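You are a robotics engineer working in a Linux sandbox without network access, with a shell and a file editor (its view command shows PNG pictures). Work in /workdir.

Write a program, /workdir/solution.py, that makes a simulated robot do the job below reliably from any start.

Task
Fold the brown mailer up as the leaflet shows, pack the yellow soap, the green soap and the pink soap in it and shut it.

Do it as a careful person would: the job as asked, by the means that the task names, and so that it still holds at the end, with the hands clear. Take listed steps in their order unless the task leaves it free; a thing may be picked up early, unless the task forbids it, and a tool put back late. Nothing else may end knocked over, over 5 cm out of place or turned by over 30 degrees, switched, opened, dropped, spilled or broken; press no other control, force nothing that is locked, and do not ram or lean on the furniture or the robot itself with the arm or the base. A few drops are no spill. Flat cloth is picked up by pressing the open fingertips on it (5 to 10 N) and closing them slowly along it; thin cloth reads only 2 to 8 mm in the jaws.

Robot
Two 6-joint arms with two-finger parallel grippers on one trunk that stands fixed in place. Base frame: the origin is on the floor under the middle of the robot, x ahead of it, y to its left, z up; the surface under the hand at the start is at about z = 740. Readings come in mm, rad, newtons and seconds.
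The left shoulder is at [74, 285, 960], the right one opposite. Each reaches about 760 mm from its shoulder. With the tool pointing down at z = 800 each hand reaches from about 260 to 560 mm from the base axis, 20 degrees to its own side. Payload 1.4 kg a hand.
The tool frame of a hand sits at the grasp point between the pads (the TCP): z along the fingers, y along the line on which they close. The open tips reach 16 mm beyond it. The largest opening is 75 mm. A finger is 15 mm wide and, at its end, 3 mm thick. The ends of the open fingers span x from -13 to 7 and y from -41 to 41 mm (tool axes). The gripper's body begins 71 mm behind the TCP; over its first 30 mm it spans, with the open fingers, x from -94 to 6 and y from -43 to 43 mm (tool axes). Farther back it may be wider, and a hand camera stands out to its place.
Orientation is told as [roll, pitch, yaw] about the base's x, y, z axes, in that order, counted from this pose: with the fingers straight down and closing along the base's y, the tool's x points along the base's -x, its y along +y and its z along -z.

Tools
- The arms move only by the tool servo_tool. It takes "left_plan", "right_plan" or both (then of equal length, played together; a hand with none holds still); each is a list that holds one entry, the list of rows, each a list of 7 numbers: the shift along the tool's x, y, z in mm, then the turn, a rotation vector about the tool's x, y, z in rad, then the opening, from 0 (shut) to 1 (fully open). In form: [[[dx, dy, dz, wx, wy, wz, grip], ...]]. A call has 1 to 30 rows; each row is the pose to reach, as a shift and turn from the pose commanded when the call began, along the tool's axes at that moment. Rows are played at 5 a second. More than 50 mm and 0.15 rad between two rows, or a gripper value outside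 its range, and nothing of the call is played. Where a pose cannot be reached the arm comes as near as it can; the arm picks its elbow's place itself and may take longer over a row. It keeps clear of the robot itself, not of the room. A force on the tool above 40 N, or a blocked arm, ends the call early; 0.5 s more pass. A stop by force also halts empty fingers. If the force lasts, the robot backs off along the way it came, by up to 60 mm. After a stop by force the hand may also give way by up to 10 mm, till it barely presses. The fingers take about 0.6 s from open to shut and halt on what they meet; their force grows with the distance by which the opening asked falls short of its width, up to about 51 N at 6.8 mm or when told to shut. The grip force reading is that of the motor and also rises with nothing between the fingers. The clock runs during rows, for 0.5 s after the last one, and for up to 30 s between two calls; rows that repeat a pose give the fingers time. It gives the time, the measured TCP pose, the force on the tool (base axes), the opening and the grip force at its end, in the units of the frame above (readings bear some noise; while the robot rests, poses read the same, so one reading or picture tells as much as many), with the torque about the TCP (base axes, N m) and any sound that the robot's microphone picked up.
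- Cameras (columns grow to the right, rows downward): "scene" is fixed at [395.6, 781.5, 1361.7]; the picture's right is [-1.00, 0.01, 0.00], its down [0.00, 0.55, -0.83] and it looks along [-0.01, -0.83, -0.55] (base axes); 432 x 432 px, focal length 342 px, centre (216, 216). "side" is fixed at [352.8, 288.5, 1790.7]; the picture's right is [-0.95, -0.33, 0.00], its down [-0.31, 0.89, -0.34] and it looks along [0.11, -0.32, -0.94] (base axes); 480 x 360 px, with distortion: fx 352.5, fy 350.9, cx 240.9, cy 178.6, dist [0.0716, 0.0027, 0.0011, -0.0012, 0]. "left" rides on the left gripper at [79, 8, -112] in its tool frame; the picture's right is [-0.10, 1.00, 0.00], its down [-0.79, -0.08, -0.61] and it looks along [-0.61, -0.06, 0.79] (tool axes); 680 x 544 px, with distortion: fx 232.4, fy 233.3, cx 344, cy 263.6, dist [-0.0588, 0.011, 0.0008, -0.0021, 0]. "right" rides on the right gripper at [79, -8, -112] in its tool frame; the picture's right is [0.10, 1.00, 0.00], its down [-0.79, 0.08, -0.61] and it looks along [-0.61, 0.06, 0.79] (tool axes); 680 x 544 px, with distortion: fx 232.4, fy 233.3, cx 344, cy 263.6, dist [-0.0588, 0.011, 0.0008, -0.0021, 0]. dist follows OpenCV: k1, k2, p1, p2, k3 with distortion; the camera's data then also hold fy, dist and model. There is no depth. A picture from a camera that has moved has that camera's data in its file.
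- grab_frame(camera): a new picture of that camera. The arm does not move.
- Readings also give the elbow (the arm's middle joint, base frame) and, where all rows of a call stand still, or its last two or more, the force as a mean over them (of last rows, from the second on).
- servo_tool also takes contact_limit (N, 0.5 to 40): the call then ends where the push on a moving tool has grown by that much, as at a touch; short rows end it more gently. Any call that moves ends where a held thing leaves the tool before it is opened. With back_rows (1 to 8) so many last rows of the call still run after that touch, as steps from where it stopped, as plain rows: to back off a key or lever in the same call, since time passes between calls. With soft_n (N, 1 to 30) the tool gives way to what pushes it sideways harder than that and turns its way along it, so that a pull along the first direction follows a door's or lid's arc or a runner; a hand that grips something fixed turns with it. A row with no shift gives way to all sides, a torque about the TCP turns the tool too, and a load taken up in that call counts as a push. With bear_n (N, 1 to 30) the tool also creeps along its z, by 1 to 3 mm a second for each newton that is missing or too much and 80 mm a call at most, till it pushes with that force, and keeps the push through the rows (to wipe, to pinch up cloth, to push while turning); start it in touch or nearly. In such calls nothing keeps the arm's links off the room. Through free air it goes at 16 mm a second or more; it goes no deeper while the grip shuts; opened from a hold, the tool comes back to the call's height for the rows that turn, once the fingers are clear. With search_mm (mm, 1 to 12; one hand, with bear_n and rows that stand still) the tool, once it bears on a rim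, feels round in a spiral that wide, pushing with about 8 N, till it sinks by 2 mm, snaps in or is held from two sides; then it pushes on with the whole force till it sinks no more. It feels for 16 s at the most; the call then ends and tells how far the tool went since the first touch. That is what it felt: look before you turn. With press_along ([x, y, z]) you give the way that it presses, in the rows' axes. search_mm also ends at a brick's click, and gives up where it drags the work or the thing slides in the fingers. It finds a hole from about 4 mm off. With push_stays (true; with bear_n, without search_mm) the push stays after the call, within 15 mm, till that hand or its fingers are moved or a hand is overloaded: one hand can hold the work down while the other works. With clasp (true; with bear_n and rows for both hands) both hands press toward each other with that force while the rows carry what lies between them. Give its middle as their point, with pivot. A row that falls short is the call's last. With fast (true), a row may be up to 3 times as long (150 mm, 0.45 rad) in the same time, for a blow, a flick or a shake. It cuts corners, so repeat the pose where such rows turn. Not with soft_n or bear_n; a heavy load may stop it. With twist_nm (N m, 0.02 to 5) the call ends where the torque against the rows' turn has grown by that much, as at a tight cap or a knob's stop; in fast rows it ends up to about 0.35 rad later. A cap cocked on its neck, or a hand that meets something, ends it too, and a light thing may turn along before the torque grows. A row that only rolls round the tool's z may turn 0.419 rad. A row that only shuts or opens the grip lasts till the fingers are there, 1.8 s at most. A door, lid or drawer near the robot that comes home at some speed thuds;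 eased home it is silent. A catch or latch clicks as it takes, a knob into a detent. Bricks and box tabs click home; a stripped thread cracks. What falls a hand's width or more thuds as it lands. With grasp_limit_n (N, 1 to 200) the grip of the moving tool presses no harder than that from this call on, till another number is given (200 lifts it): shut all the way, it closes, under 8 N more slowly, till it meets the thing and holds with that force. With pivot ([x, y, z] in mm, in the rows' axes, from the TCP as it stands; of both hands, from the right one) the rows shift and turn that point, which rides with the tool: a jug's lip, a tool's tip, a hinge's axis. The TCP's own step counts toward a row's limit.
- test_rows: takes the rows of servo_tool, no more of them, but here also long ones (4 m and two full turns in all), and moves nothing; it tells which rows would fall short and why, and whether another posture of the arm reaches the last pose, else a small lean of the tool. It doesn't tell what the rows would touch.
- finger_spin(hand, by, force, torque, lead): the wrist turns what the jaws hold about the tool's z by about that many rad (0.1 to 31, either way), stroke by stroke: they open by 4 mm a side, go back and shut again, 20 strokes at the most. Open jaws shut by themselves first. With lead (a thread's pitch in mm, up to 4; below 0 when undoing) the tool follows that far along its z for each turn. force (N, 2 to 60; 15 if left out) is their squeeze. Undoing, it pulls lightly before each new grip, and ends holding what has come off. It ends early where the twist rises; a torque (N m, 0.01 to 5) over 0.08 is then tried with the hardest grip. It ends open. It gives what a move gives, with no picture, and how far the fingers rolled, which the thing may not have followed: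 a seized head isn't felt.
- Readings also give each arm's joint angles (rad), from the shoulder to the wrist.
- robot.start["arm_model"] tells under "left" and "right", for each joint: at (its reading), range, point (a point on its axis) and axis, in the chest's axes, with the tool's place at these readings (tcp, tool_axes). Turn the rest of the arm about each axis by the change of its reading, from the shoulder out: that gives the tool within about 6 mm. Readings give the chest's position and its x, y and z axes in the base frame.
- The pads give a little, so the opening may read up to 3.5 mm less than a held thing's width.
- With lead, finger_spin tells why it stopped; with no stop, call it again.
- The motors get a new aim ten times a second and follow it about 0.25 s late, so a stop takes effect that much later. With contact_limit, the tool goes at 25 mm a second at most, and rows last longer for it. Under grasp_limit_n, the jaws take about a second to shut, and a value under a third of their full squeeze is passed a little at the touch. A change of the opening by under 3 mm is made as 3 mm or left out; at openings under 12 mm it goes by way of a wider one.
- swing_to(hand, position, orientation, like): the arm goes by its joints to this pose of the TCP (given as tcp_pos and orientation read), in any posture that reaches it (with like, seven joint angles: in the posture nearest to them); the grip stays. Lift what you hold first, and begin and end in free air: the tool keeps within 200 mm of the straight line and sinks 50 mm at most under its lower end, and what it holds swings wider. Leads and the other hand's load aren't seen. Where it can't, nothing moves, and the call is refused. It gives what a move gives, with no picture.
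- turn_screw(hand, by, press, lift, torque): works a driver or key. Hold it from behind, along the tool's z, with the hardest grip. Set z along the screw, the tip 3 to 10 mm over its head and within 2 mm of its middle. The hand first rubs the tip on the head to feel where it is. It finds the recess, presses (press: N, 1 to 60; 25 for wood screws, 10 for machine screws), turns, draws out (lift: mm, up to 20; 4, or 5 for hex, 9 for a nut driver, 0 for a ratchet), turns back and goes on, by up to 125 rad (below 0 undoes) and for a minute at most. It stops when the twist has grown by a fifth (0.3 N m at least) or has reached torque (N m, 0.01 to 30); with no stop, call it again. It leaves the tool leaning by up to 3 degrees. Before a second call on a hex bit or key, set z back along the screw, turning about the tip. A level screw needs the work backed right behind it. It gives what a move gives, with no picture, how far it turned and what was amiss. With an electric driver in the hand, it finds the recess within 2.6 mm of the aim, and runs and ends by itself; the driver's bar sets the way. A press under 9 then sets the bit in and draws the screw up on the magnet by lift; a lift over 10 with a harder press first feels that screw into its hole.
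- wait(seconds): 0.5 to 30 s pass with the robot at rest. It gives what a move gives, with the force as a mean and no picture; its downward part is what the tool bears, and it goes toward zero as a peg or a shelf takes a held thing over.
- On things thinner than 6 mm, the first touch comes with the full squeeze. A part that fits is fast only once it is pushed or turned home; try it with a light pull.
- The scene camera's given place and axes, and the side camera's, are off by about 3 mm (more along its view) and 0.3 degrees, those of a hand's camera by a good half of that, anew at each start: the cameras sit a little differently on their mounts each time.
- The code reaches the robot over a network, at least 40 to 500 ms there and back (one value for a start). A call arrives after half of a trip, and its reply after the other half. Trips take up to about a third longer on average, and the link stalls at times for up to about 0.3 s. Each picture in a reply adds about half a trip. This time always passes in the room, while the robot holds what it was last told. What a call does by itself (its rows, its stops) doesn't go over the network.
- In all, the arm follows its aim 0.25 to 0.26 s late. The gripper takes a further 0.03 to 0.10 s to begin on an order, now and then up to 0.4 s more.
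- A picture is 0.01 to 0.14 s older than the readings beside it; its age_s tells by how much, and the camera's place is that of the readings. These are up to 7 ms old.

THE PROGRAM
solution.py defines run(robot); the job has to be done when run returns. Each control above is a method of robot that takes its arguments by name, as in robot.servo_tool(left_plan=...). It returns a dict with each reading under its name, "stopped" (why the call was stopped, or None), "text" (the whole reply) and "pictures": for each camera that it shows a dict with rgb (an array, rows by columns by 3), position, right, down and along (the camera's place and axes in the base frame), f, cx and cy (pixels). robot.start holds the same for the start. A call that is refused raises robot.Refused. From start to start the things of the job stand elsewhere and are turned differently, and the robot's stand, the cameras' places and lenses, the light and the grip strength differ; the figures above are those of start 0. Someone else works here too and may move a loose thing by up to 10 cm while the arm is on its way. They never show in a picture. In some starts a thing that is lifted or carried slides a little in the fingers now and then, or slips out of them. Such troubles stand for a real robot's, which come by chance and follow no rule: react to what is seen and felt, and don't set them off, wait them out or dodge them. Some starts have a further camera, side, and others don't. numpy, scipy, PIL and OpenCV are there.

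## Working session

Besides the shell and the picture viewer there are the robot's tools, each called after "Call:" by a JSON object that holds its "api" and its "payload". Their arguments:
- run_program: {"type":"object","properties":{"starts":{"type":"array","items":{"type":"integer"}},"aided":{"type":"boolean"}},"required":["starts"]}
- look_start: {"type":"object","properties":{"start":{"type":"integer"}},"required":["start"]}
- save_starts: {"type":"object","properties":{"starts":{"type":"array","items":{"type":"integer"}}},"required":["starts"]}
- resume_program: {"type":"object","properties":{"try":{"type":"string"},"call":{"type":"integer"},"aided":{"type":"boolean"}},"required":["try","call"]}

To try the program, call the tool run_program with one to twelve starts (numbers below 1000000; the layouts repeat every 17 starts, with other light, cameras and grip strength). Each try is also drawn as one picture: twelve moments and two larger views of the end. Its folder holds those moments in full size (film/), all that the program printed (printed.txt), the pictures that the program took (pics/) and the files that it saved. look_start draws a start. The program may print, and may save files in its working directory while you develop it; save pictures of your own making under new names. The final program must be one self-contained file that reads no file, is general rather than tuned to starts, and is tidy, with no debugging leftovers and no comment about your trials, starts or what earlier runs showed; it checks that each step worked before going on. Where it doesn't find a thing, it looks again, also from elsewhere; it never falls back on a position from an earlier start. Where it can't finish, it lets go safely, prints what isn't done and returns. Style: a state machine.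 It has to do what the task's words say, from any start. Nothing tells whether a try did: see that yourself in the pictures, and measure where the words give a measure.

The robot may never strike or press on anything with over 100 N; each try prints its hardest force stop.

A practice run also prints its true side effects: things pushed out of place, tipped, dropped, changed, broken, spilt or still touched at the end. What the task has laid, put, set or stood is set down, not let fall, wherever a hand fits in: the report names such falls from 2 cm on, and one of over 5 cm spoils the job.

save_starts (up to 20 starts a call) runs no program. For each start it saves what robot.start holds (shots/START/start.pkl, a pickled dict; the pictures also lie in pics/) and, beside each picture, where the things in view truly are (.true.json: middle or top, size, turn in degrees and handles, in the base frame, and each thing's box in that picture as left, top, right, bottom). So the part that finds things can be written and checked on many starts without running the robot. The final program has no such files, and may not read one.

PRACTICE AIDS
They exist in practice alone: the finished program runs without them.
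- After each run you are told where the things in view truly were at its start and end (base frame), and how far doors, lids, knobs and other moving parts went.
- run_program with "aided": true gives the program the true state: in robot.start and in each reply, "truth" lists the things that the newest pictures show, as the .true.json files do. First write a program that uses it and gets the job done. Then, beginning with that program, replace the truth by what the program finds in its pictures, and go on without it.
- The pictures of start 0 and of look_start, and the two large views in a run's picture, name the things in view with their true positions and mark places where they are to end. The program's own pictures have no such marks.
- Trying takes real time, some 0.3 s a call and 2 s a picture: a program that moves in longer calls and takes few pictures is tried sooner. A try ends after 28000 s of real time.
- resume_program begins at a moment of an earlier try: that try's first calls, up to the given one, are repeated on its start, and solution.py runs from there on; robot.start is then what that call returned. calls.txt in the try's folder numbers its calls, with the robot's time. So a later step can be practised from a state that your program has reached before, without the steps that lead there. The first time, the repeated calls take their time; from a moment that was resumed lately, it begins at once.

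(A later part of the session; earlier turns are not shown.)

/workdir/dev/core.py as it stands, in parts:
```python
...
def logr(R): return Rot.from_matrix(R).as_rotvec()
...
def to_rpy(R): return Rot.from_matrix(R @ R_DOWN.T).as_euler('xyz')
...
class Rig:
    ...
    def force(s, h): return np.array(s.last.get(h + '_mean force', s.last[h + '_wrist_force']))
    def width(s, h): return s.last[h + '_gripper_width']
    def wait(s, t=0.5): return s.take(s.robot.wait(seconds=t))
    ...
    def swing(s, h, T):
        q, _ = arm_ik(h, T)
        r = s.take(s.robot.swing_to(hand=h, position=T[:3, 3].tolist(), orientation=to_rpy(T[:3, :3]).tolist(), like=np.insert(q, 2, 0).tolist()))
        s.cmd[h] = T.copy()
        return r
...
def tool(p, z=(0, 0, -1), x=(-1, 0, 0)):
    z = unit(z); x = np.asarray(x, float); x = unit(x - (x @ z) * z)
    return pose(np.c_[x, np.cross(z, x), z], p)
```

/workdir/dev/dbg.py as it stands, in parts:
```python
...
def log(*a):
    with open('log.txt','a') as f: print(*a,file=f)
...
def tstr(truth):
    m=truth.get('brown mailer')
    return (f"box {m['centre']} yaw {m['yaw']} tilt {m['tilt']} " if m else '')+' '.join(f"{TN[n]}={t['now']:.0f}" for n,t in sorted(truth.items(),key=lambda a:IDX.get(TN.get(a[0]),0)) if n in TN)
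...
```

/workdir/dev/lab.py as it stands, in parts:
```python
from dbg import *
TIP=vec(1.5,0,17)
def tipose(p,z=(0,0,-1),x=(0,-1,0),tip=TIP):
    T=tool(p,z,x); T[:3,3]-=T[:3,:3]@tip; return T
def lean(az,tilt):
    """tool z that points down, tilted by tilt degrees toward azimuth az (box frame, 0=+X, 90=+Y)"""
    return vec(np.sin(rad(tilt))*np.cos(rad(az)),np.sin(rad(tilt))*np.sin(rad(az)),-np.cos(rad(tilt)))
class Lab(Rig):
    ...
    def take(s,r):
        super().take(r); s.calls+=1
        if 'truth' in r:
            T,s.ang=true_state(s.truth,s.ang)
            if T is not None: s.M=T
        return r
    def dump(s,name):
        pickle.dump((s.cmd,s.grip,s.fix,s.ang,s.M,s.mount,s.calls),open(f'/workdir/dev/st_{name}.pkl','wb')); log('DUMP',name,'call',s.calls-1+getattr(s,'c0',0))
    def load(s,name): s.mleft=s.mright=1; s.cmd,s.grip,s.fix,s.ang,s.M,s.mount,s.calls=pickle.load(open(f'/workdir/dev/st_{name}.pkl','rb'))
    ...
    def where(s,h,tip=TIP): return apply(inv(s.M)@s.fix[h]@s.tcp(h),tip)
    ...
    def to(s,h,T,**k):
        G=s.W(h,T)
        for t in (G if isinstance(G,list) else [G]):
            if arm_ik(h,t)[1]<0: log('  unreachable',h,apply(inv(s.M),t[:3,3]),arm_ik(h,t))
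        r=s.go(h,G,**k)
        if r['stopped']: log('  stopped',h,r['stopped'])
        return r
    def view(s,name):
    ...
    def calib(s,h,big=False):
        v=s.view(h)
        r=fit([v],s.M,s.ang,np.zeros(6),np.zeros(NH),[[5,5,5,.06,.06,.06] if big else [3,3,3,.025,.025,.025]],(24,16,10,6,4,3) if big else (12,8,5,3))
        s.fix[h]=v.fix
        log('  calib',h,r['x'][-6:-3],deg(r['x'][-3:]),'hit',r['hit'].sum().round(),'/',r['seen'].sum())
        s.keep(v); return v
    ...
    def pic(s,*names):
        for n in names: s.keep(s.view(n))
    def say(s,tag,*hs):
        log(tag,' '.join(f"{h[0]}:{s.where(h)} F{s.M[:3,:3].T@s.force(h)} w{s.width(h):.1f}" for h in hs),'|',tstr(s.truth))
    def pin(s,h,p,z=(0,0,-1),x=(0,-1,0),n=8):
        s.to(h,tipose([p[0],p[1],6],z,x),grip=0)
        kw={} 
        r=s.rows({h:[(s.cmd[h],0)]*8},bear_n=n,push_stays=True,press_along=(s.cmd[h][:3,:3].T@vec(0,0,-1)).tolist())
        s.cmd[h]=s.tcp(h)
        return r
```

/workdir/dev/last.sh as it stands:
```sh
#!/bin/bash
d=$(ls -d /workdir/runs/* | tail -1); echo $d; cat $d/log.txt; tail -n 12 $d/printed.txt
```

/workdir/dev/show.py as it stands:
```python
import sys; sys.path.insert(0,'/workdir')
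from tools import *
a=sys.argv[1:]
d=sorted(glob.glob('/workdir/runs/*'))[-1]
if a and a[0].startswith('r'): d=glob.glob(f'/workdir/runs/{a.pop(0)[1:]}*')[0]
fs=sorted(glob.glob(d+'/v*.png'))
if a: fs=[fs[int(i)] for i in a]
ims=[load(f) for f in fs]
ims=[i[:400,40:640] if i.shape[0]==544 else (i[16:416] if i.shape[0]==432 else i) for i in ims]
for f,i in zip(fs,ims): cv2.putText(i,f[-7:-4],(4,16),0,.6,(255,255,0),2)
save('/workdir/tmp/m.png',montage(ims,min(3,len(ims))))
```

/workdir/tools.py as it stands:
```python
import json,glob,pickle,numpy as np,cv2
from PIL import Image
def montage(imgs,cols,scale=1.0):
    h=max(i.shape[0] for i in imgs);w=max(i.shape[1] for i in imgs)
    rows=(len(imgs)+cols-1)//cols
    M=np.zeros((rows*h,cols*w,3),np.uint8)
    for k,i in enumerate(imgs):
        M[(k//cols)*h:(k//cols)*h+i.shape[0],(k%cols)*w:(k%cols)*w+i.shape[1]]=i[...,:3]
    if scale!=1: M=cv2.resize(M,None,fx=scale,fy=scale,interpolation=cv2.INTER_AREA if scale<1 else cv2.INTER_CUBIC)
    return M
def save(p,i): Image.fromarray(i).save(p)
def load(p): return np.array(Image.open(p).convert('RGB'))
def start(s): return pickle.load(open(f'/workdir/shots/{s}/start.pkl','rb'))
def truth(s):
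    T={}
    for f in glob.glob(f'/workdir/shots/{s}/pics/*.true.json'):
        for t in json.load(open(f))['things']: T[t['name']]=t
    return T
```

View /workdir/tmp/m.png

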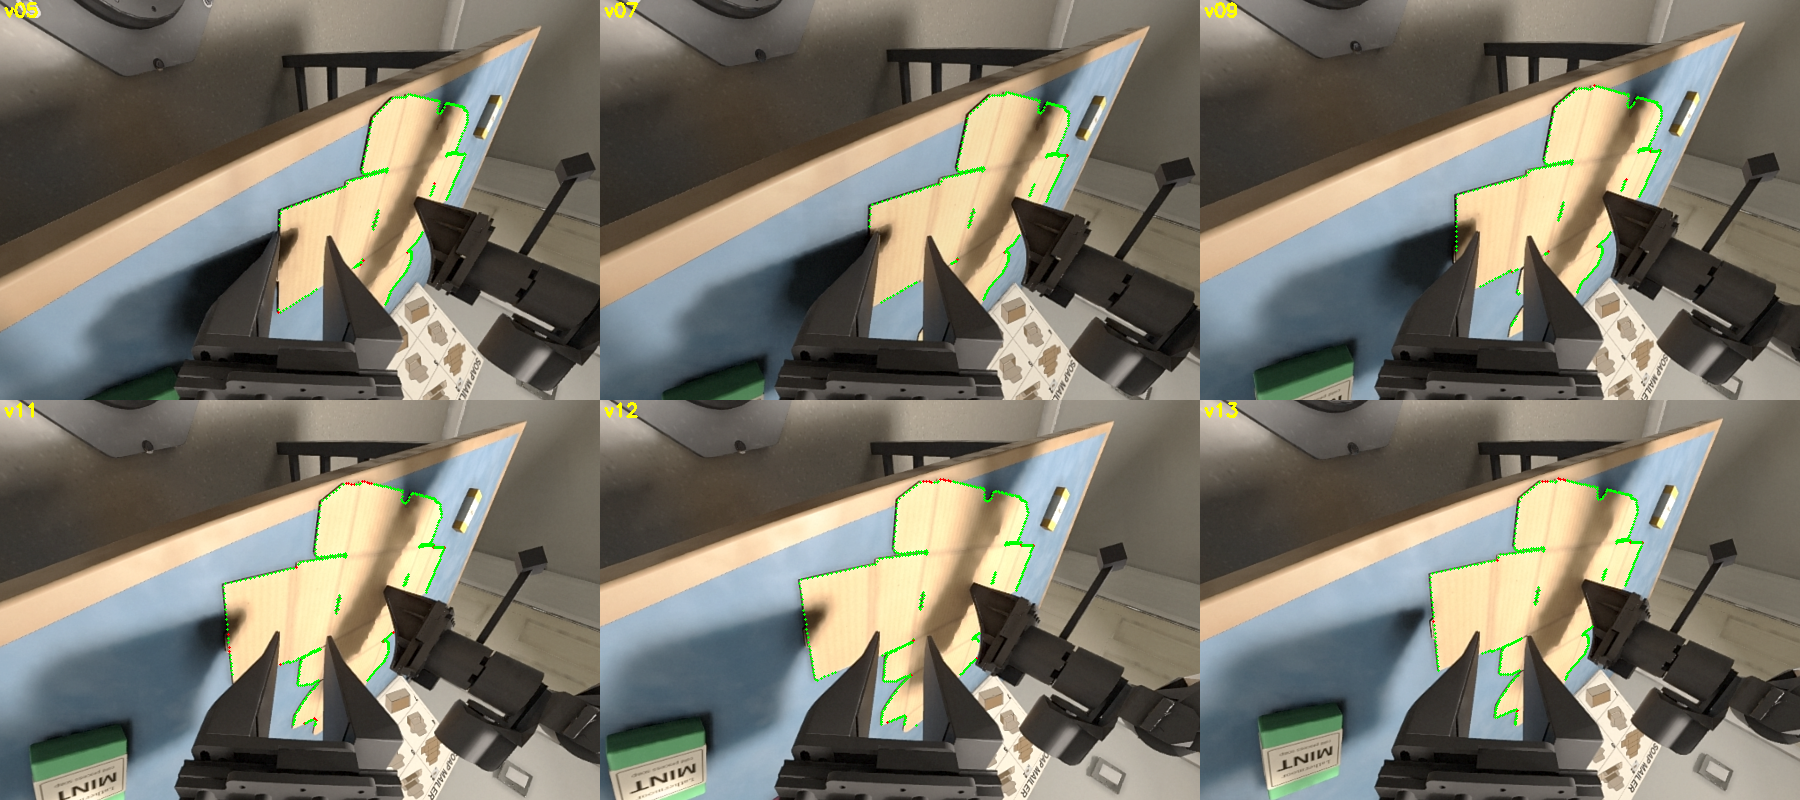

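```bash
cd /workdir/dev && cat > exp.py <<'EOF'
from lab import *
def run(robot):
    g=Lab(robot); g.load('a')
    w=30; low=vec(1.5,-(w/2+1),17)
    def rep(tag):
        g.calib('right'); log(tag,g.where('right',low),g.M[:3,:3].T@g.force('right'),'L',g.where('left'),tstr(g.truth).replace('=-0','=0').replace('=0',''))
    for tilt in (25,12):
        z=lean(180,tilt)
        P=lambda X,Z: tipose([X,-25,Z],z,tip=low)
        g.to('right',P(238,20)); g.to('right',P(237,6)); g.wait(); g.calib('right')
        g.to('right',P(236,-3),step=5); rep('down')
        g.to('right',P(226,-2),step=4); rep('in')
        for a in (1,2,3,5,10,15,22,30):
            r=132-5
            g.to('right',P(98.3+r*np.cos(rad(a)),r*np.sin(rad(a))),step=4); rep(a)
            if a>=5 and g.ang[IDX['outerR']]+g.ang[IDX['topR']]+g.ang[IDX['innerR']]<.02: break
        else:
            g.to('right',P(230,60)); g.wait(); rep('off'); break
    g.pic('scene')
EOF
```

```text
(no output)
```

Call:
{"api": "resume_program", "payload": {"try": "runs/008_start0", "call": 14, "aided": true}}

```text
start 0: the program ran to its end; ended at 49 s after 44 calls; force stops 0; side effects: order box is still touched; picture: runs/009_start0/film.png
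truly, at the start (base frame, mm): brown mailer middle [371.0, -9.0, 741.0], turned -105.0 degrees; yellow soap middle [337.0, 270.0, 748.0], turned -115.0 degrees; brown mailer inside top [375.0, -10.0, 743.0], turned -105.0 degrees; green soap middle [333.0, -352.0, 748.0], turned -125.0 degrees; pink soap middle [510.0, -338.0, 748.0], turned -106.0 degrees; brown mailer right inner wall middle [320.0, -201.0, 741.0], turned to -0.0 degrees (shut 90.0, open 0.0); brown mailer right wall top middle [329.0, -168.0, 741.0], turned to -0.0 degrees (shut 90.0, open 0.0); brown mailer right outer wall middle [338.0, -134.0, 741.0], turned to -0.0 degrees (shut 90.0, open 0.0); brown mailer right back ear middle [420.0, -143.0, 741.0], turned to 0.0 degrees (shut 90.0, open 0.0); brown mailer front wall middle [291.0, 12.0, 741.0], turned to 0.0 degrees (shut 90.0, open 0.0); brown mailer right front ear middle [262.0, -102.0, 741.0], turned to -0.0 degrees (shut 90.0, open 0.0); brown mailer left front ear middle [322.0, 126.0, 741.0], turned to -0.0 degrees (shut 90.0, open 0.0); brown mailer right lid wing middle [502.0, -157.0, 741.0], turned to 0.0 degrees (shut 90.0, open 0.0); brown mailer left outer wall middle [404.0, 117.0, 741.0], turned to -0.0 degrees (shut 90.0, open 0.0); brown mailer back wall middle [452.0, -30.0, 741.0], turned to -0.0 degrees (shut 90.0, open 0.0); brown mailer left wall top middle [413.0, 151.0, 741.0], turned to -0.0 degrees (shut 90.0, open 0.0)
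truly, at the end (base frame, mm): brown mailer middle [371.0, -9.0, 741.0], turned -105.0 degrees; yellow soap middle [337.0, 270.0, 748.0], turned -115.0 degrees; brown mailer inside top [375.0, -10.0, 743.0], turned -105.0 degrees; green soap middle [333.0, -352.0, 748.0], turned -125.0 degrees; pink soap middle [510.0, -338.0, 748.0], turned -106.0 degrees; brown mailer right inner wall middle [320.0, -201.0, 743.0], turned to 1.2 degrees (shut 90.0, open 0.0); brown mailer back wall middle [452.0, -30.0, 741.0], turned to 0.0 degrees (shut 90.0, open 0.0); brown mailer front wall middle [291.0, 12.0, 741.0], turned to 0.0 degrees (shut 90.0, open 0.0); brown mailer right wall top middle [329.0, -168.0, 742.0], turned to 1.2 degrees (shut 90.0, open 0.0); brown mailer left outer wall middle [404.0, 117.0, 741.0], turned to 0.0 degrees (shut 90.0, open 0.0); brown mailer right outer wall middle [338.0, -134.0, 742.0], turned to 0.3 degrees (shut 90.0, open 0.0); brown mailer left back ear middle [480.0, 84.0, 741.0], turned to 0.0 degrees (shut 90.0, open 0.0); brown mailer left front ear middle [322.0, 126.0, 741.0], turned to 0.0 degrees (shut 90.0, open 0.0); brown mailer right front ear middle [262.0, -102.0, 742.0], turned to 0.0 degrees (shut 90.0, open 0.0); brown mailer left wall top middle [413.0, 151.0, 741.0], turned to -0.0 degrees (shut 90.0, open 0.0); brown mailer right back ear middle [420.0, -143.0, 741.0], turned to 0.0 degrees (shut 90.0, open 0.0)
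truly, parts that move: brown mailer right inner wall turns from 90 (shut) to 0 (open) degrees: -0 at the start, -0 to 1.2 on the way, 1.2 at the end; brown mailer right wall top turns from 90 (shut) to 0 (open) degrees: -0 at the start, -0 to 1.2 on the way, 1.2 at the end; brown mailer right outer wall turns from 90 (shut) to 0 (open) degrees: -0 at the start, -0 to 2.6 on the way, 0.3 at the end; brown mailer right back ear turns from 90 (shut) to 0 (open) degrees: 0 at the start, 0 to 0 on the way, 0 at the end; brown mailer front wall turns from 90 (shut) to 0 (open) degrees: 0 at the start, 0 to 0 on the way, 0 at the end; brown mailer right front ear turns from 90 (shut) to 0 (open) degrees: -0 at the start, -0 to -0 on the way, 0 at the end; brown mailer left front ear turns from 90 (shut) to 0 (open) degrees: -0 at the start, -0 to -0 on the way, 0 at the end; brown mailer right lid wing turns from 90 (shut) to 0 (open) degrees: 0 at the start, 0 to 0 on the way, 0 at the end
```

```bash
cd /workdir/dev; ./last.sh | tr -s ' ' | grep -v calib
```

```text
/workdir/runs/009_start0
down [237.8 -28.8 0.2] [ 5.5 -1.8 16.5] L [-21.8 0.3 2.3] box [371.0, -9.0, 741.0] yaw -105.0 tilt 0 front back fearL bearL outerL topL fearR bearR outerR topR innerR
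in [237.5 -28.7 -0. ] [14.2 2.7 26.4] L [-21.8 0.3 2.3] box [371.0, -9.0, 741.0] yaw -105.0 tilt 0 front back fearL bearL outerL topL fearR bearR outerR topR innerR
1 [231. -27.9 0.9] [ 1.8 -1.1 1.9] L [-21.7 0.1 2.4] box [371.0, -9.0, 741.0] yaw -105.0 tilt 0 front back fearL bearL outerL topL fearR bearR outerR topR innerR
2 [230.7 -27.1 1.2] [ 3. 0.2 -2.7] L [-21.7 0.1 2.4] box [371.0, -9.0, 741.0] yaw -105.0 tilt 0 front back fearL bearL outerL topL fearR bearR outerR topR innerR
3 [227.2 -25.8 5.2] [ 0.7 1.5 -2.5] L [-21.7 0.1 2.4] box [371.0, -9.0, 741.0] yaw -105.0 tilt 0 front back fearL bearL outerL topL fearR bearR outerR topR innerR
5 [226. -23.3 9. ] [ 0.3 2.5 -3.2] L [-21.7 0.1 2.4] box [371.0, -9.0, 741.0] yaw -105.0 tilt 0 front back fearL bearL outerL topL fearR bearR outerR topR innerR
down [237. -26.7 -0.2] [ 2.3 -1.8 8.8] L [-21.6 0.1 2.4] box [371.0, -9.0, 741.0] yaw -105.0 tilt 0 front back fearL bearL outerL topL fearR bearR outerR topR innerR
in [237. -26.8 -0.3] [ 6. -0.3 12.5] L [-21.7 0.1 2.4] box [371.0, -9.0, 741.0] yaw -105.0 tilt 0 front back fearL bearL outerL topL fearR bearR outerR topR innerR
1 [230.7 -26.6 0.6] [ 4.3 -2. 0.2] L [-21.7 0. 2.4] box [371.0, -9.0, 741.0] yaw -105.0 tilt 0 front back fearL bearL outerL topL fearR bearR outerR topR innerR
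2 [230.8 -26.6 1.9] [ 1.9 1.1 -2.7] L [-21.7 0. 2.4] box [371.0, -9.0, 741.0] yaw -105.0 tilt 0 front back fearL bearL outerL topL fearR bearR outerR topR innerR
3 [230.7 -26.5 4.5] [ 1.1 1. -2.6] L [-21.7 0. 2.4] box [371.0, -9.0, 741.0] yaw -105.0 tilt 0 front back fearL bearL outerL topL fearR bearR outerR=1 topR innerR
5 [230.6 -26.4 8.9] [ 1.1 -0.6 -3. ] L [-21.7 0. 2.4] box [371.0, -9.0, 741.0] yaw -105.0 tilt 0 front back fearL bearL outerL topL fearR bearR outerR=3 topR=1 innerR=1
10 [224.9 -23.3 20. ] [ 0.5 0.5 -2.3] L [-21.7 0. 2.4] box [371.0, -9.0, 741.0] yaw -105.0 tilt 0 front back fearL bearL outerL topL fearR bearR outerR topR=1 innerR=1
15 [222.5 -23.5 31. ] [-0.1 1.2 -2.4] L [-21.7 0. 2.4] box [371.0, -9.0, 741.0] yaw -105.0 tilt 0 front back fearL bearL outerL topL fearR bearR outerR topR=1 innerR=1
22 [217. -23.2 45.1] [ 0.5 0.6 -2.4] L [-21.7 0. 2.4] box [371.0, -9.0, 741.0] yaw -105.0 tilt 0 front back fearL bearL outerL topL fearR bearR outerR topR=1 innerR=1
30 [209. -23.9 61.7] [ 0.3 1. -1.3] L [-21.7 0. 2.4] box [371.0, -9.0, 741.0] yaw -105.0 tilt 0 front back fearL bearL outerL topL fearR bearR outerR topR=1 innerR=1
off [230. -25.5 59.1] [-1.7 2.9 -1.2] L [-21.5 -0.1 2.4] box [371.0, -9.0, 741.0] yaw -105.0 tilt 0 front back fearL bearL outerL topL fearR bearR outerR topR=1 innerR=1
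```

```bash
cd /workdir/dev && sed -i 's/TIP=vec(1.5,0,17)/TIP=vec(1.5,0,18)/' lab.py && cat > exp.py <<'EOF'
from lab import *
def run(robot):
    g=Lab(robot); g.load('a')
    w=30; low=vec(1.5,-(w/2+1),18)
    def rep(tag):
        g.calib('right'); log(tag,g.where('right',low),g.M[:3,:3].T@g.force('right'),'L',g.where('left'),' '.join(x for x in tstr(g.truth).split() if not x.endswith('=0') and not x.endswith('=-0')))
    z=lean(180,10)
    P=lambda X,Z,t=10: tipose([X,-25,Z],lean(180,t),tip=low)
    g.to('right',P(238,20)); g.to('right',P(237,6)); g.wait(); g.calib('right')
    g.to('right',P(234,-3),step=5); rep('down')
    g.to('right',P(222,-2),step=4); rep('in')
    A=lambda a,r,t=10: P(98.3+r*np.cos(rad(a)),r*np.sin(rad(a)),t)
    for aa in ((2,5,10),(15,20),(30,40),(50,60)):
        g.to('right',[A(a,120) for a in aa],step=10); rep(aa)
    g.dump('b')
    g.to('right',P(240,110)); g.wait(); rep('off')
    g.wait(5); rep('off')
    g.pic('scene')
EOF
```

```text
(no output)
```

Call:
{"api": "resume_program", "payload": {"try": "runs/008_start0", "call": 14, "aided": true}}

```text
start 0: the program ran to its end; ended at 40 s after 22 calls; force stops 0; side effects: order box is still touched; picture: runs/010_start0/film.png
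truly, at the start (base frame, mm): brown mailer middle [371.0, -9.0, 741.0], turned -105.0 degrees; yellow soap middle [337.0, 270.0, 748.0], turned -115.0 degrees; brown mailer inside top [375.0, -10.0, 743.0], turned -105.0 degrees; green soap middle [333.0, -352.0, 748.0], turned -125.0 degrees; pink soap middle [510.0, -338.0, 748.0], turned -106.0 degrees; brown mailer right inner wall middle [320.0, -201.0, 741.0], turned to -0.0 degrees (shut 90.0, open 0.0); brown mailer right wall top middle [329.0, -168.0, 741.0], turned to -0.0 degrees (shut 90.0, open 0.0); brown mailer right outer wall middle [338.0, -134.0, 741.0], turned to -0.0 degrees (shut 90.0, open 0.0); brown mailer right back ear middle [420.0, -143.0, 741.0], turned to 0.0 degrees (shut 90.0, open 0.0); brown mailer front wall middle [291.0, 12.0, 741.0], turned to 0.0 degrees (shut 90.0, open 0.0); brown mailer right front ear middle [262.0, -102.0, 741.0], turned to -0.0 degrees (shut 90.0, open 0.0); brown mailer left front ear middle [322.0, 126.0, 741.0], turned to -0.0 degrees (shut 90.0, open 0.0); brown mailer right lid wing middle [502.0, -157.0, 741.0], turned to 0.0 degrees (shut 90.0, open 0.0); brown mailer left outer wall middle [404.0, 117.0, 741.0], turned to -0.0 degrees (shut 90.0, open 0.0); brown mailer back wall middle [452.0, -30.0, 741.0], turned to -0.0 degrees (shut 90.0, open 0.0); brown mailer left wall top middle [413.0, 151.0, 741.0], turned to -0.0 degrees (shut 90.0, open 0.0)
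truly, at the end (base frame, mm): brown mailer middle [371.0, -9.0, 741.0], turned -105.0 degrees; yellow soap middle [337.0, 270.0, 748.0], turned -115.0 degrees; brown mailer inside top [375.0, -10.0, 743.0], turned -105.0 degrees; green soap middle [333.0, -352.0, 748.0], turned -125.0 degrees; pink soap middle [510.0, -338.0, 748.0], turned -106.0 degrees; brown mailer back wall middle [452.0, -30.0, 741.0], turned to 0.0 degrees (shut 90.0, open 0.0); brown mailer front wall middle [291.0, 12.0, 742.0], turned to 0.0 degrees (shut 90.0, open 0.0); brown mailer left outer wall middle [404.0, 117.0, 742.0], turned to 0.0 degrees (shut 90.0, open 0.0); brown mailer left back ear middle [480.0, 84.0, 742.0], turned to 0.0 degrees (shut 90.0, open 0.0); brown mailer left front ear middle [322.0, 126.0, 742.0], turned to 0.0 degrees (shut 90.0, open 0.0); brown mailer right inner wall middle [320.0, -201.0, 742.0], turned to -0.6 degrees (shut 90.0, open 0.0); brown mailer right wall top middle [329.0, -168.0, 742.0], turned to -0.6 degrees (shut 90.0, open 0.0); brown mailer left wall top middle [413.0, 151.0, 742.0], turned to -0.0 degrees (shut 90.0, open 0.0); brown mailer right outer wall middle [338.0, -134.0, 742.0], turned to 0.7 degrees (shut 90.0, open 0.0); brown mailer right back ear middle [420.0, -143.0, 742.0], turned to 0.0 degrees (shut 90.0, open 0.0); brown mailer right front ear middle [262.0, -102.0, 742.0], turned to 0.0 degrees (shut 90.0, open 0.0)
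truly, parts that move: brown mailer right inner wall turns from 90 (shut) to 0 (open) degrees: -0 at the start, -0.6 to 9 on the way, -0.6 at the end; brown mailer right wall top turns from 90 (shut) to 0 (open) degrees: -0 at the start, -0.6 to 9.6 on the way, -0.6 at the end; brown mailer right outer wall turns from 90 (shut) to 0 (open) degrees: -0 at the start, -0 to 8.4 on the way, 0.7 at the end; brown mailer right back ear turns from 90 (shut) to 0 (open) degrees: 0 at the start, 0 to 0 on the way, 0 at the end; brown mailer front wall turns from 90 (shut) to 0 (open) degrees: 0 at the start, 0 to 0 on the way, 0 at the end; brown mailer right front ear turns from 90 (shut) to 0 (open) degrees: -0 at the start, -0 to -0 on the way, 0 at the end; brown mailer left front ear turns from 90 (shut) to 0 (open) degrees: -0 at the start, -0 to -0 on the way, 0 at the end; brown mailer right lid wing turns from 90 (shut) to 0 (open) degrees: 0 at the start, 0 to 0 on the way, 0 at the end
```

```bash
cd /workdir/dev; ./last.sh | tr -s ' ' | grep -v calib;  python3 show.py 3 4 5 6 7 9
```

```text
/workdir/runs/010_start0
down [236.3 -28.1 -1.1] [ 1.5 -2.6 7.3] L [-21.9 0.1 1.2] box [371.0, -9.0, 741.0] yaw -105.0 tilt 0
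in [235.9 -27.9 -1.5] [ 6.7 -0.5 7.9] L [-21.9 0.1 1.2] box [371.0, -9.0, 741.0] yaw -105.0 tilt 0
(2, 5, 10) [228.9 -27.1 17.7] [ 3.6 0.2 -2.9] L [-21.9 0.1 1.3] box [371.0, -9.0, 741.0] yaw -105.0 tilt 0 outerR=4 topR=4 innerR=4
(15, 20) [222.8 -27.1 38.7] [ 3.5 1.2 -2. ] L [-21.9 -0. 1.3] box [371.0, -9.0, 741.0] yaw -105.0 tilt 0 outerR=8 topR=10 innerR=9
(30, 40) [190.9 -23.8 75.8] [ 0.5 0.7 -2.2] L [-21.9 -0. 1.3] box [371.0, -9.0, 741.0] yaw -105.0 tilt 0 outerR=1 topR=-1 innerR=-1
(50, 60) [157.8 -24. 104.3] [ 2.4 -1.1 -1.6] L [-21.9 -0. 1.3] box [371.0, -9.0, 741.0] yaw -105.0 tilt 0 outerR=1 topR=-1 innerR=-1
DUMP b call 30
off [239.8 -22.1 108.1] [-1.1 2.9 -0.4] L [-21.8 -0. 1.3] box [371.0, -9.0, 741.0] yaw -105.0 tilt 0 outerR=1 topR=-1 innerR=-1
off [239.8 -22.3 107.9] [-1.2 2.5 -0.6] L [-21.8 -0.1 1.3] box [371.0, -9.0, 741.0] yaw -105.0 tilt 0 outerR=1 topR=-1 innerR=-1
```

View /workdir/tmp/m.png

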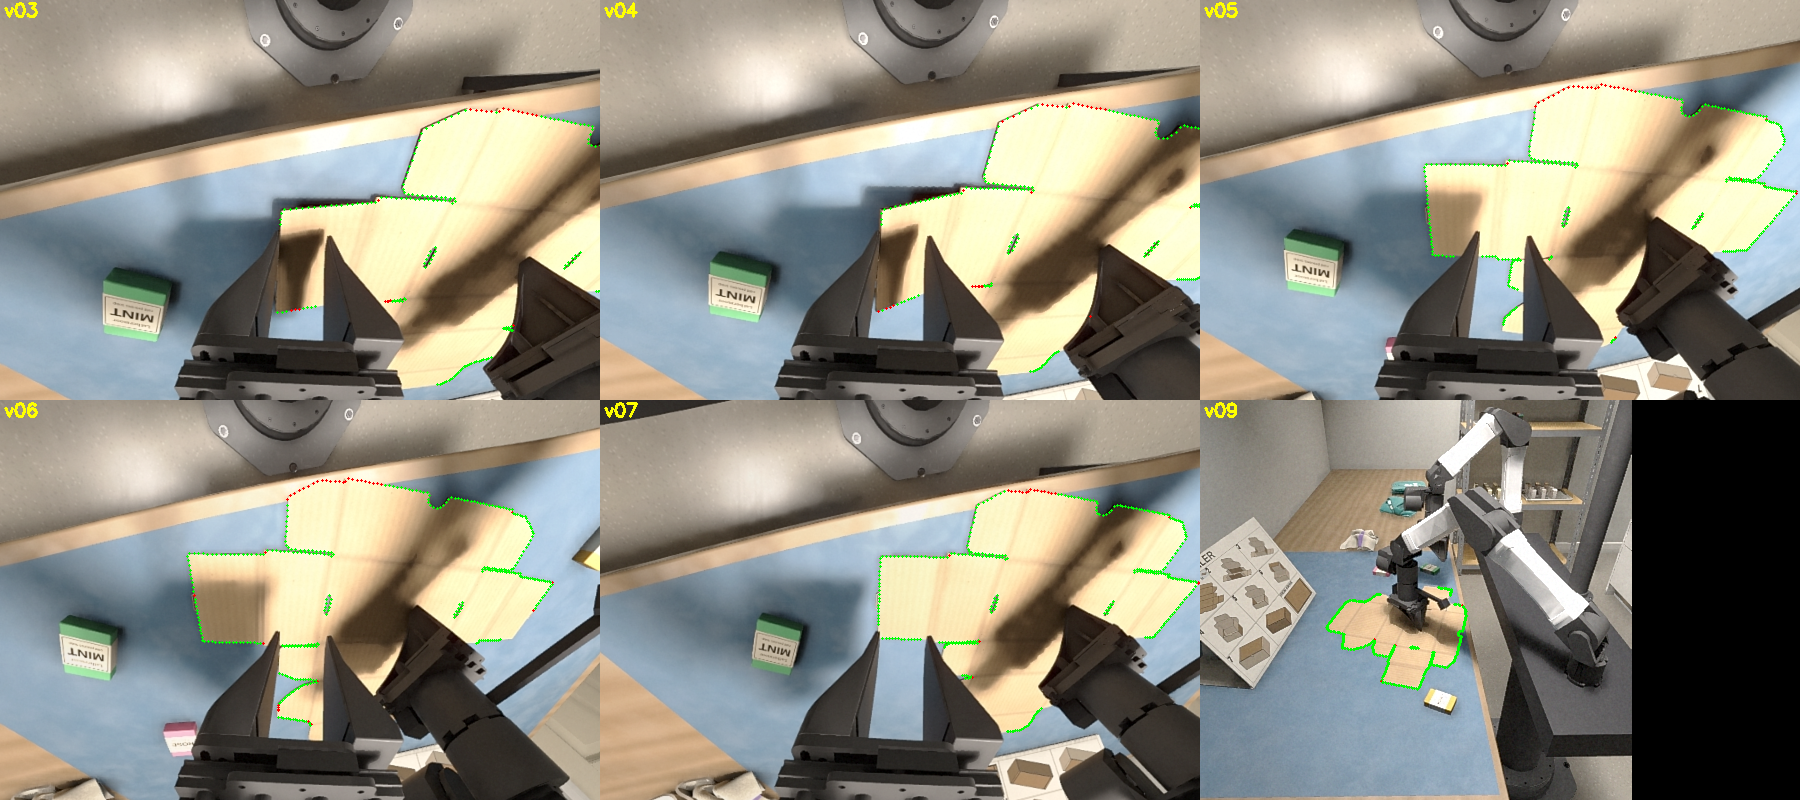

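```bash
cd /workdir/dev && cat >> lab.py <<'EOF'
    def ts(s): return ' '.join(x for x in tstr(s.truth).split() if not x.endswith('=0') and not x.endswith('=-0'))
    def rep(s,tag,h,tip=TIP):
        s.calib(h); log(tag,h[0],s.where(h,tip),'F',s.M[:3,:3].T@s.force(h),'w',s.width(h),s.ts())
EOF
cat > exp.py <<'EOF'
from lab import *
def run(robot):
    g=Lab(robot)
    g.to('left',tipose([-60,10,70],x=(-1,-.6,0)),grip=1); g.wait(); g.calib('left',True)
    g.to('right',tipose([150,30,70]),grip=1); g.wait(); g.calib('right',True)
    r=g.pin('left',(-60,10),x=(-1,-.6,0),n=20); g.calib('left'); g.say('pin','left')
    w=0; h='right'
    P=lambda Y,Z,t=10: tipose([70,Y,Z],lean(90,t),x=(1,0,0))
    A=lambda a,r,t=10: P(-51.5-r*np.cos(rad(a)),r*np.sin(rad(a)),t)
    g.to(h,P(-125,40),grip=0); g.to(h,P(-122,6)); g.wait(); g.calib(h)
    g.dump('a')
    g.to(h,P(-120,-3),step=5); g.rep('down',h)
    g.to(h,P(-108,-2),step=4); g.rep('in',h)
    for aa in ((5,10,15),(22,30),(38,45)):
        g.to(h,[A(a,57+a/10) for a in aa],step=10); g.rep(aa,h)
    g.to(h,A(45,85)); g.rep('off',h)
    g.wait(5); g.rep('off',h)
    g.dump('b')
EOF
```

```text
(no output)
```

Call:
{"api": "run_program", "payload": {"starts": [0], "aided": true}}

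```text
start 0: the program ran to its end; ended at 30 s after 27 calls; force stops 0; side effects: order box is still touched; picture: runs/011_start0/film.png
truly, at the start (base frame, mm): brown mailer middle [371.0, -9.0, 741.0], turned -105.0 degrees; yellow soap middle [337.0, 270.0, 748.0], turned -115.0 degrees; brown mailer inside top [375.0, -10.0, 743.0], turned -105.0 degrees; green soap middle [333.0, -352.0, 748.0], turned -125.0 degrees; pink soap middle [510.0, -338.0, 748.0], turned -106.0 degrees; brown mailer right inner wall middle [320.0, -201.0, 741.0], turned to -0.0 degrees (shut 90.0, open 0.0); brown mailer right wall top middle [329.0, -168.0, 741.0], turned to -0.0 degrees (shut 90.0, open 0.0); brown mailer right outer wall middle [338.0, -134.0, 741.0], turned to -0.0 degrees (shut 90.0, open 0.0); brown mailer right back ear middle [420.0, -143.0, 741.0], turned to 0.0 degrees (shut 90.0, open 0.0); brown mailer front wall middle [291.0, 12.0, 741.0], turned to 0.0 degrees (shut 90.0, open 0.0); brown mailer right front ear middle [262.0, -102.0, 741.0], turned to -0.0 degrees (shut 90.0, open 0.0); brown mailer left front ear middle [322.0, 126.0, 741.0], turned to -0.0 degrees (shut 90.0, open 0.0); brown mailer right lid wing middle [502.0, -157.0, 741.0], turned to 0.0 degrees (shut 90.0, open 0.0); brown mailer left outer wall middle [404.0, 117.0, 741.0], turned to -0.0 degrees (shut 90.0, open 0.0); brown mailer back wall middle [452.0, -30.0, 741.0], turned to -0.0 degrees (shut 90.0, open 0.0); brown mailer left wall top middle [413.0, 151.0, 741.0], turned to -0.0 degrees (shut 90.0, open 0.0)
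truly, at the end (base frame, mm): brown mailer middle [371.0, -9.0, 741.0], turned -105.0 degrees; yellow soap middle [337.0, 270.0, 748.0], turned -115.0 degrees; brown mailer inside top [375.0, -10.0, 743.0], turned -105.0 degrees; green soap middle [333.0, -352.0, 748.0], turned -125.0 degrees; pink soap middle [510.0, -338.0, 748.0], turned -106.0 degrees; brown mailer left outer wall middle [405.0, 117.0, 741.0], turned to 0.0 degrees (shut 90.0, open 0.0); brown mailer left back ear middle [480.0, 84.0, 741.0], turned to 0.0 degrees (shut 90.0, open 0.0); brown mailer back wall middle [452.0, -30.0, 741.0], turned to 0.0 degrees (shut 90.0, open 0.0); brown mailer left wall top middle [413.0, 151.0, 742.0], turned to -0.0 degrees (shut 90.0, open 0.0); brown mailer left front ear middle [322.0, 126.0, 741.0], turned to 0.0 degrees (shut 90.0, open 0.0); brown mailer front wall middle [291.0, 12.0, 741.0], turned to 0.0 degrees (shut 90.0, open 0.0); brown mailer right outer wall middle [338.0, -134.0, 741.0], turned to -0.0 degrees (shut 90.0, open 0.0); brown mailer right wall top middle [329.0, -168.0, 741.0], turned to -0.0 degrees (shut 90.0, open 0.0); brown mailer right inner wall middle [321.0, -201.0, 741.0], turned to -0.0 degrees (shut 90.0, open 0.0); brown mailer left inner wall middle [422.0, 184.0, 741.0], turned to -0.0 degrees (shut 90.0, open 0.0); brown mailer right front ear middle [262.0, -101.0, 742.0], turned to -0.0 degrees (shut 90.0, open 0.0)
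truly, parts that move: brown mailer right inner wall turns from 90 (shut) to 0 (open) degrees: -0 at the start, -0 to -0 on the way, -0 at the end; brown mailer right wall top turns from 90 (shut) to 0 (open) degrees: -0 at the start, -0 to -0 on the way, -0 at the end; brown mailer right outer wall turns from 90 (shut) to 0 (open) degrees: -0 at the start, -0 to -0 on the way, -0 at the end; brown mailer right back ear turns from 90 (shut) to 0 (open) degrees: 0 at the start, 0 to 0 on the way, 0 at the end; brown mailer front wall turns from 90 (shut) to 0 (open) degrees: 0 at the start, 0 to 0 on the way, 0 at the end; brown mailer right front ear turns from 90 (shut) to 0 (open) degrees: -0 at the start, -0 to -0 on the way, -0 at the end; brown mailer left front ear turns from 90 (shut) to 0 (open) degrees: -0 at the start, -0 to -0 on the way, 0 at the end; brown mailer right lid wing turns from 90 (shut) to 0 (open) degrees: 0 at the start, 0 to 0 on the way, 0 at the end
```

```bash
cd /workdir/dev; ./last.sh | tr -s ' ' | grep -v calib;  python3 show.py 5 8 9
```

```text
/workdir/runs/011_start0
 mount left [ 75.5 6.6 -109.5] 0.77
 mount right [ 81.9 -7.2 -114.7] 0.73
pin l:[-61. 8.9 0.8] F[ 1. -1.2 16. ] w0.0 | box [371.0, -9.0, 741.0] yaw -105.0 tilt 0 front=0 back=0 fearL=0 bearL=0 outerL=0 topL=-0 innerL=-0 bearR=0 outerR=-0 topR=-0 innerR=-0
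DUMP a call 13
down r [131.2 -13.7 53.1] F [0.2 0.3 2.6] w 0.0 box [371.0, -9.0, 741.0] yaw -105.0 tilt 0
in r [141.5 -9.8 49.6] F [-2.4 1.9 -0.8] w 0.0 box [371.0, -9.0, 741.0] yaw -105.0 tilt 0
(5, 10, 15) r [142.7 -7.8 65. ] F [-0.4 -0.3 -2.2] w 0.0 box [371.0, -9.0, 741.0] yaw -105.0 tilt 0
(22, 30) r [149. -5.8 79.6] F [-0.5 -0.3 -2.8] w 0.0 box [371.0, -9.0, 741.0] yaw -105.0 tilt 0
(38, 45) r [158.5 -1.1 91.9] F [-0.5 -0. -2.3] w 0.0 box [371.0, -9.0, 741.0] yaw -105.0 tilt 0
off r [147.1 -5.4 110.4] F [-0.1 1.9 -1.6] w 0.0 box [371.0, -9.0, 741.0] yaw -105.0 tilt 0
off r [148.2 -6.6 111.4] F [-0.2 0.7 -1.6] w 0.0 box [371.0, -9.0, 741.0] yaw -105.0 tilt 0
DUMP b call 27
```

View /workdir/tmp/m.png

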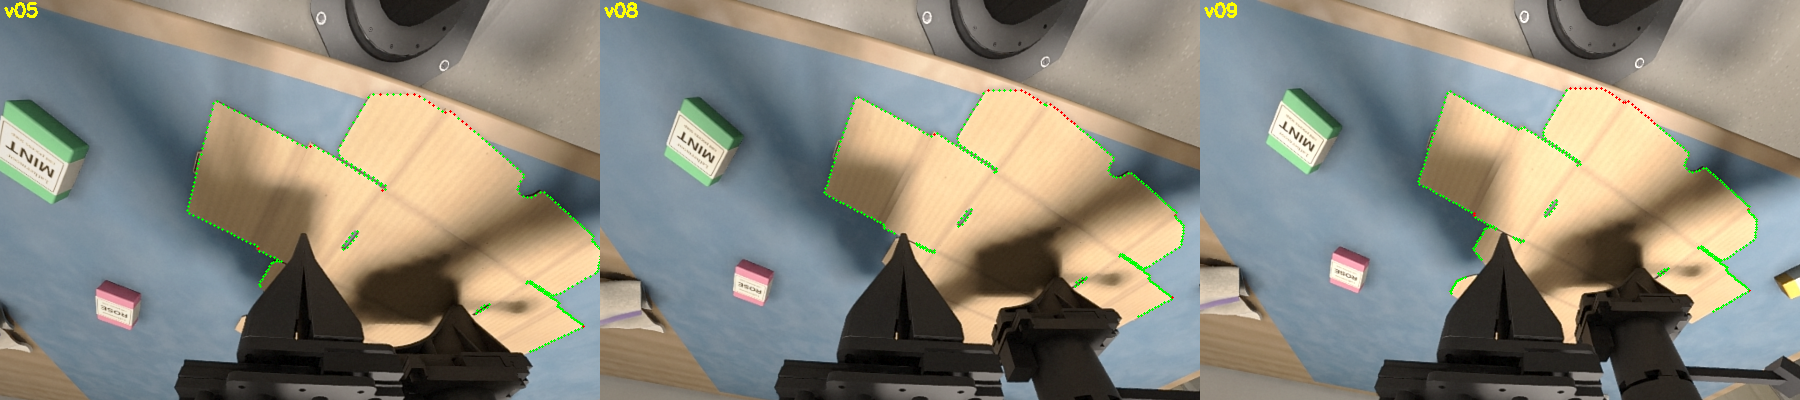

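```bash
cd /workdir/dev && python3 - <<'EOF'
s=open('lab.py').read()
s=s.replace("        if 'truth' in r:\n            T,","""        for line in r['text'].split('\\n'):
            if not line.startswith(('left_','right_','time_s','chest','taken','left joints allow','right joints allow')) or 'short' in line: log('   >',line)
        if 'truth' in r:
            T,""").replace("        if r['stopped']: log('  stopped',h,r['stopped'])\n","")
open('lab.py','w').write(s)
EOF
cat > exp.py <<'EOF'
from lab import *
def run(robot):
    g=Lab(robot)
    g.go('right',tool([330,-300,900]),grip=0)
    out=[]
    def test(A,B):
        C=inv(g.cmd['right'])@B
        r=robot.test_rows(right_plan=[[[*map(float,C[:3,3]),*map(float,logr(C[:3,:3])),0]]])
        return r['text']
    for name,xl,xr in (('par',(-1,0,0),(-1,0,0)),('backs',(0,1,0),(0,-1,0)),('45',(-1,1,0),(-1,-1,0))):
        g.go('right',tool([350,-250,850],x=xr),grip=0)
        g.go('left',tool([350,60,850],x=xl),grip=0)
        r=g.go('right',tool([350,60,850],x=xr),step=10); g.wait()
        log(name,g.tcp('left')[:3,3],g.tcp('right')[:3,3],deg(to_rpy(g.tcp('right')[:3,:3])),r['stopped'])
        g.pic('scene')
        g.swing('right',tool([350,-250,850],x=xr))
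EOF
```

```text
(no output)
```

Call:
{"api": "run_program", "payload": {"starts": [0], "aided": true}}

```text
start 0: the program ran to its end; ended at 33 s after 22 calls; force stops 0; side effects: none; picture: runs/012_start0/film.png
truly, at the start (base frame, mm): brown mailer middle [371.0, -9.0, 741.0], turned -105.0 degrees; yellow soap middle [337.0, 270.0, 748.0], turned -115.0 degrees; brown mailer inside top [375.0, -10.0, 743.0], turned -105.0 degrees; green soap middle [333.0, -352.0, 748.0], turned -125.0 degrees; pink soap middle [510.0, -338.0, 748.0], turned -106.0 degrees; brown mailer right inner wall middle [320.0, -201.0, 741.0], turned to -0.0 degrees (shut 90.0, open 0.0); brown mailer right wall top middle [329.0, -168.0, 741.0], turned to -0.0 degrees (shut 90.0, open 0.0); brown mailer right outer wall middle [338.0, -134.0, 741.0], turned to -0.0 degrees (shut 90.0, open 0.0); brown mailer right back ear middle [420.0, -143.0, 741.0], turned to 0.0 degrees (shut 90.0, open 0.0); brown mailer front wall middle [291.0, 12.0, 741.0], turned to 0.0 degrees (shut 90.0, open 0.0); brown mailer right front ear middle [262.0, -102.0, 741.0], turned to -0.0 degrees (shut 90.0, open 0.0); brown mailer left front ear middle [322.0, 126.0, 741.0], turned to -0.0 degrees (shut 90.0, open 0.0); brown mailer right lid wing middle [502.0, -157.0, 741.0], turned to 0.0 degrees (shut 90.0, open 0.0); brown mailer left outer wall middle [404.0, 117.0, 741.0], turned to -0.0 degrees (shut 90.0, open 0.0); brown mailer back wall middle [452.0, -30.0, 741.0], turned to -0.0 degrees (shut 90.0, open 0.0); brown mailer left wall top middle [413.0, 151.0, 741.0], turned to -0.0 degrees (shut 90.0, open 0.0)
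truly, at the end (base frame, mm): brown mailer middle [371.0, -9.0, 741.0], turned -105.0 degrees; yellow soap middle [337.0, 270.0, 748.0], turned -115.0 degrees; brown mailer inside top [375.0, -10.0, 743.0], turned -105.0 degrees; green soap middle [333.0, -352.0, 748.0], turned -125.0 degrees; pink soap middle [510.0, -338.0, 748.0], turned -106.0 degrees; brown mailer right inner wall middle [320.0, -201.0, 741.0], turned to -0.0 degrees (shut 90.0, open 0.0); brown mailer left front ear middle [322.0, 126.0, 741.0], turned to -0.0 degrees (shut 90.0, open 0.0); brown mailer front wall middle [291.0, 12.0, 741.0], turned to 0.0 degrees (shut 90.0, open 0.0); brown mailer left outer wall middle [404.0, 117.0, 741.0], turned to -0.0 degrees (shut 90.0, open 0.0); brown mailer right wall top middle [329.0, -168.0, 741.0], turned to -0.0 degrees (shut 90.0, open 0.0); brown mailer left wall top middle [413.0, 151.0, 741.0], turned to -0.0 degrees (shut 90.0, open 0.0); brown mailer right outer wall middle [338.0, -134.0, 741.0], turned to -0.0 degrees (shut 90.0, open 0.0); brown mailer left back ear middle [480.0, 84.0, 741.0], turned to 0.0 degrees (shut 90.0, open 0.0); brown mailer right back ear middle [420.0, -143.0, 741.0], turned to 0.0 degrees (shut 90.0, open 0.0); brown mailer back wall middle [452.0, -30.0, 741.0], turned to -0.0 degrees (shut 90.0, open 0.0); brown mailer left inner wall middle [422.0, 183.0, 741.0], turned to -0.0 degrees (shut 90.0, open 0.0)
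truly, parts that move: brown mailer right inner wall turns from 90 (shut) to 0 (open) degrees: -0 at the start, -0 to -0 on the way, -0 at the end; brown mailer right wall top turns from 90 (shut) to 0 (open) degrees: -0 at the start, -0 to -0 on the way, -0 at the end; brown mailer right outer wall turns from 90 (shut) to 0 (open) degrees: -0 at the start, -0 to -0 on the way, -0 at the end; brown mailer right back ear turns from 90 (shut) to 0 (open) degrees: 0 at the start, 0 to 0 on the way, 0 at the end; brown mailer front wall turns from 90 (shut) to 0 (open) degrees: 0 at the start, 0 to 0 on the way, 0 at the end; brown mailer right front ear turns from 90 (shut) to 0 (open) degrees: -0 at the start, -0 to -0 on the way, -0 at the end; brown mailer left front ear turns from 90 (shut) to 0 (open) degrees: -0 at the start, -0 to -0 on the way, -0 at the end; brown mailer right lid wing turns from 90 (shut) to 0 (open) degrees: 0 at the start, 0 to 0 on the way, 0 at the end
```

```bash
cd /workdir/dev; ./last.sh | tr -s ' ' | grep -v calib
```

```text
/workdir/runs/012_start0
 > right hand out of reach, approached as far as the arm can: row 17 (row 17: the arm would meet the other arm; short by 11.0 mm and 0.0 rad)
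 > right hand out of reach, approached as far as the arm can: row 1 (row 1: the arm would meet the other arm; short by 10.0 mm and 0.0 rad)
par [350.2 61. 851. ] [350.8 -90.7 850.8] [ 0.6 -0.3 0.4] None
 > right hand out of reach, approached as far as the arm can: row 8 (row 8: the arm would meet the other arm; short by 6.0 mm and 0.0 rad)
 > right hand out of reach, approached as far as the arm can: row 1 (row 1: the arm would meet the other arm; short by 10.0 mm and 0.0 rad)
backs [349.6 61. 848.9] [ 351.8 -176.2 850.6] [-0.4 -0.2 90.2] None
 > right hand out of reach, approached as far as the arm can: row 11 (row 11: the arm would meet the other arm; short by 10.0 mm and 0.0 rad)
 > right hand out of reach, approached as far as the arm can: row 1 (row 1: the arm would meet the other arm; short by 10.0 mm and 0.0 rad)
45 [351.3 59.7 850.5] [ 351.1 -150. 850.8] [-0.1 -0.4 45.6] None
```

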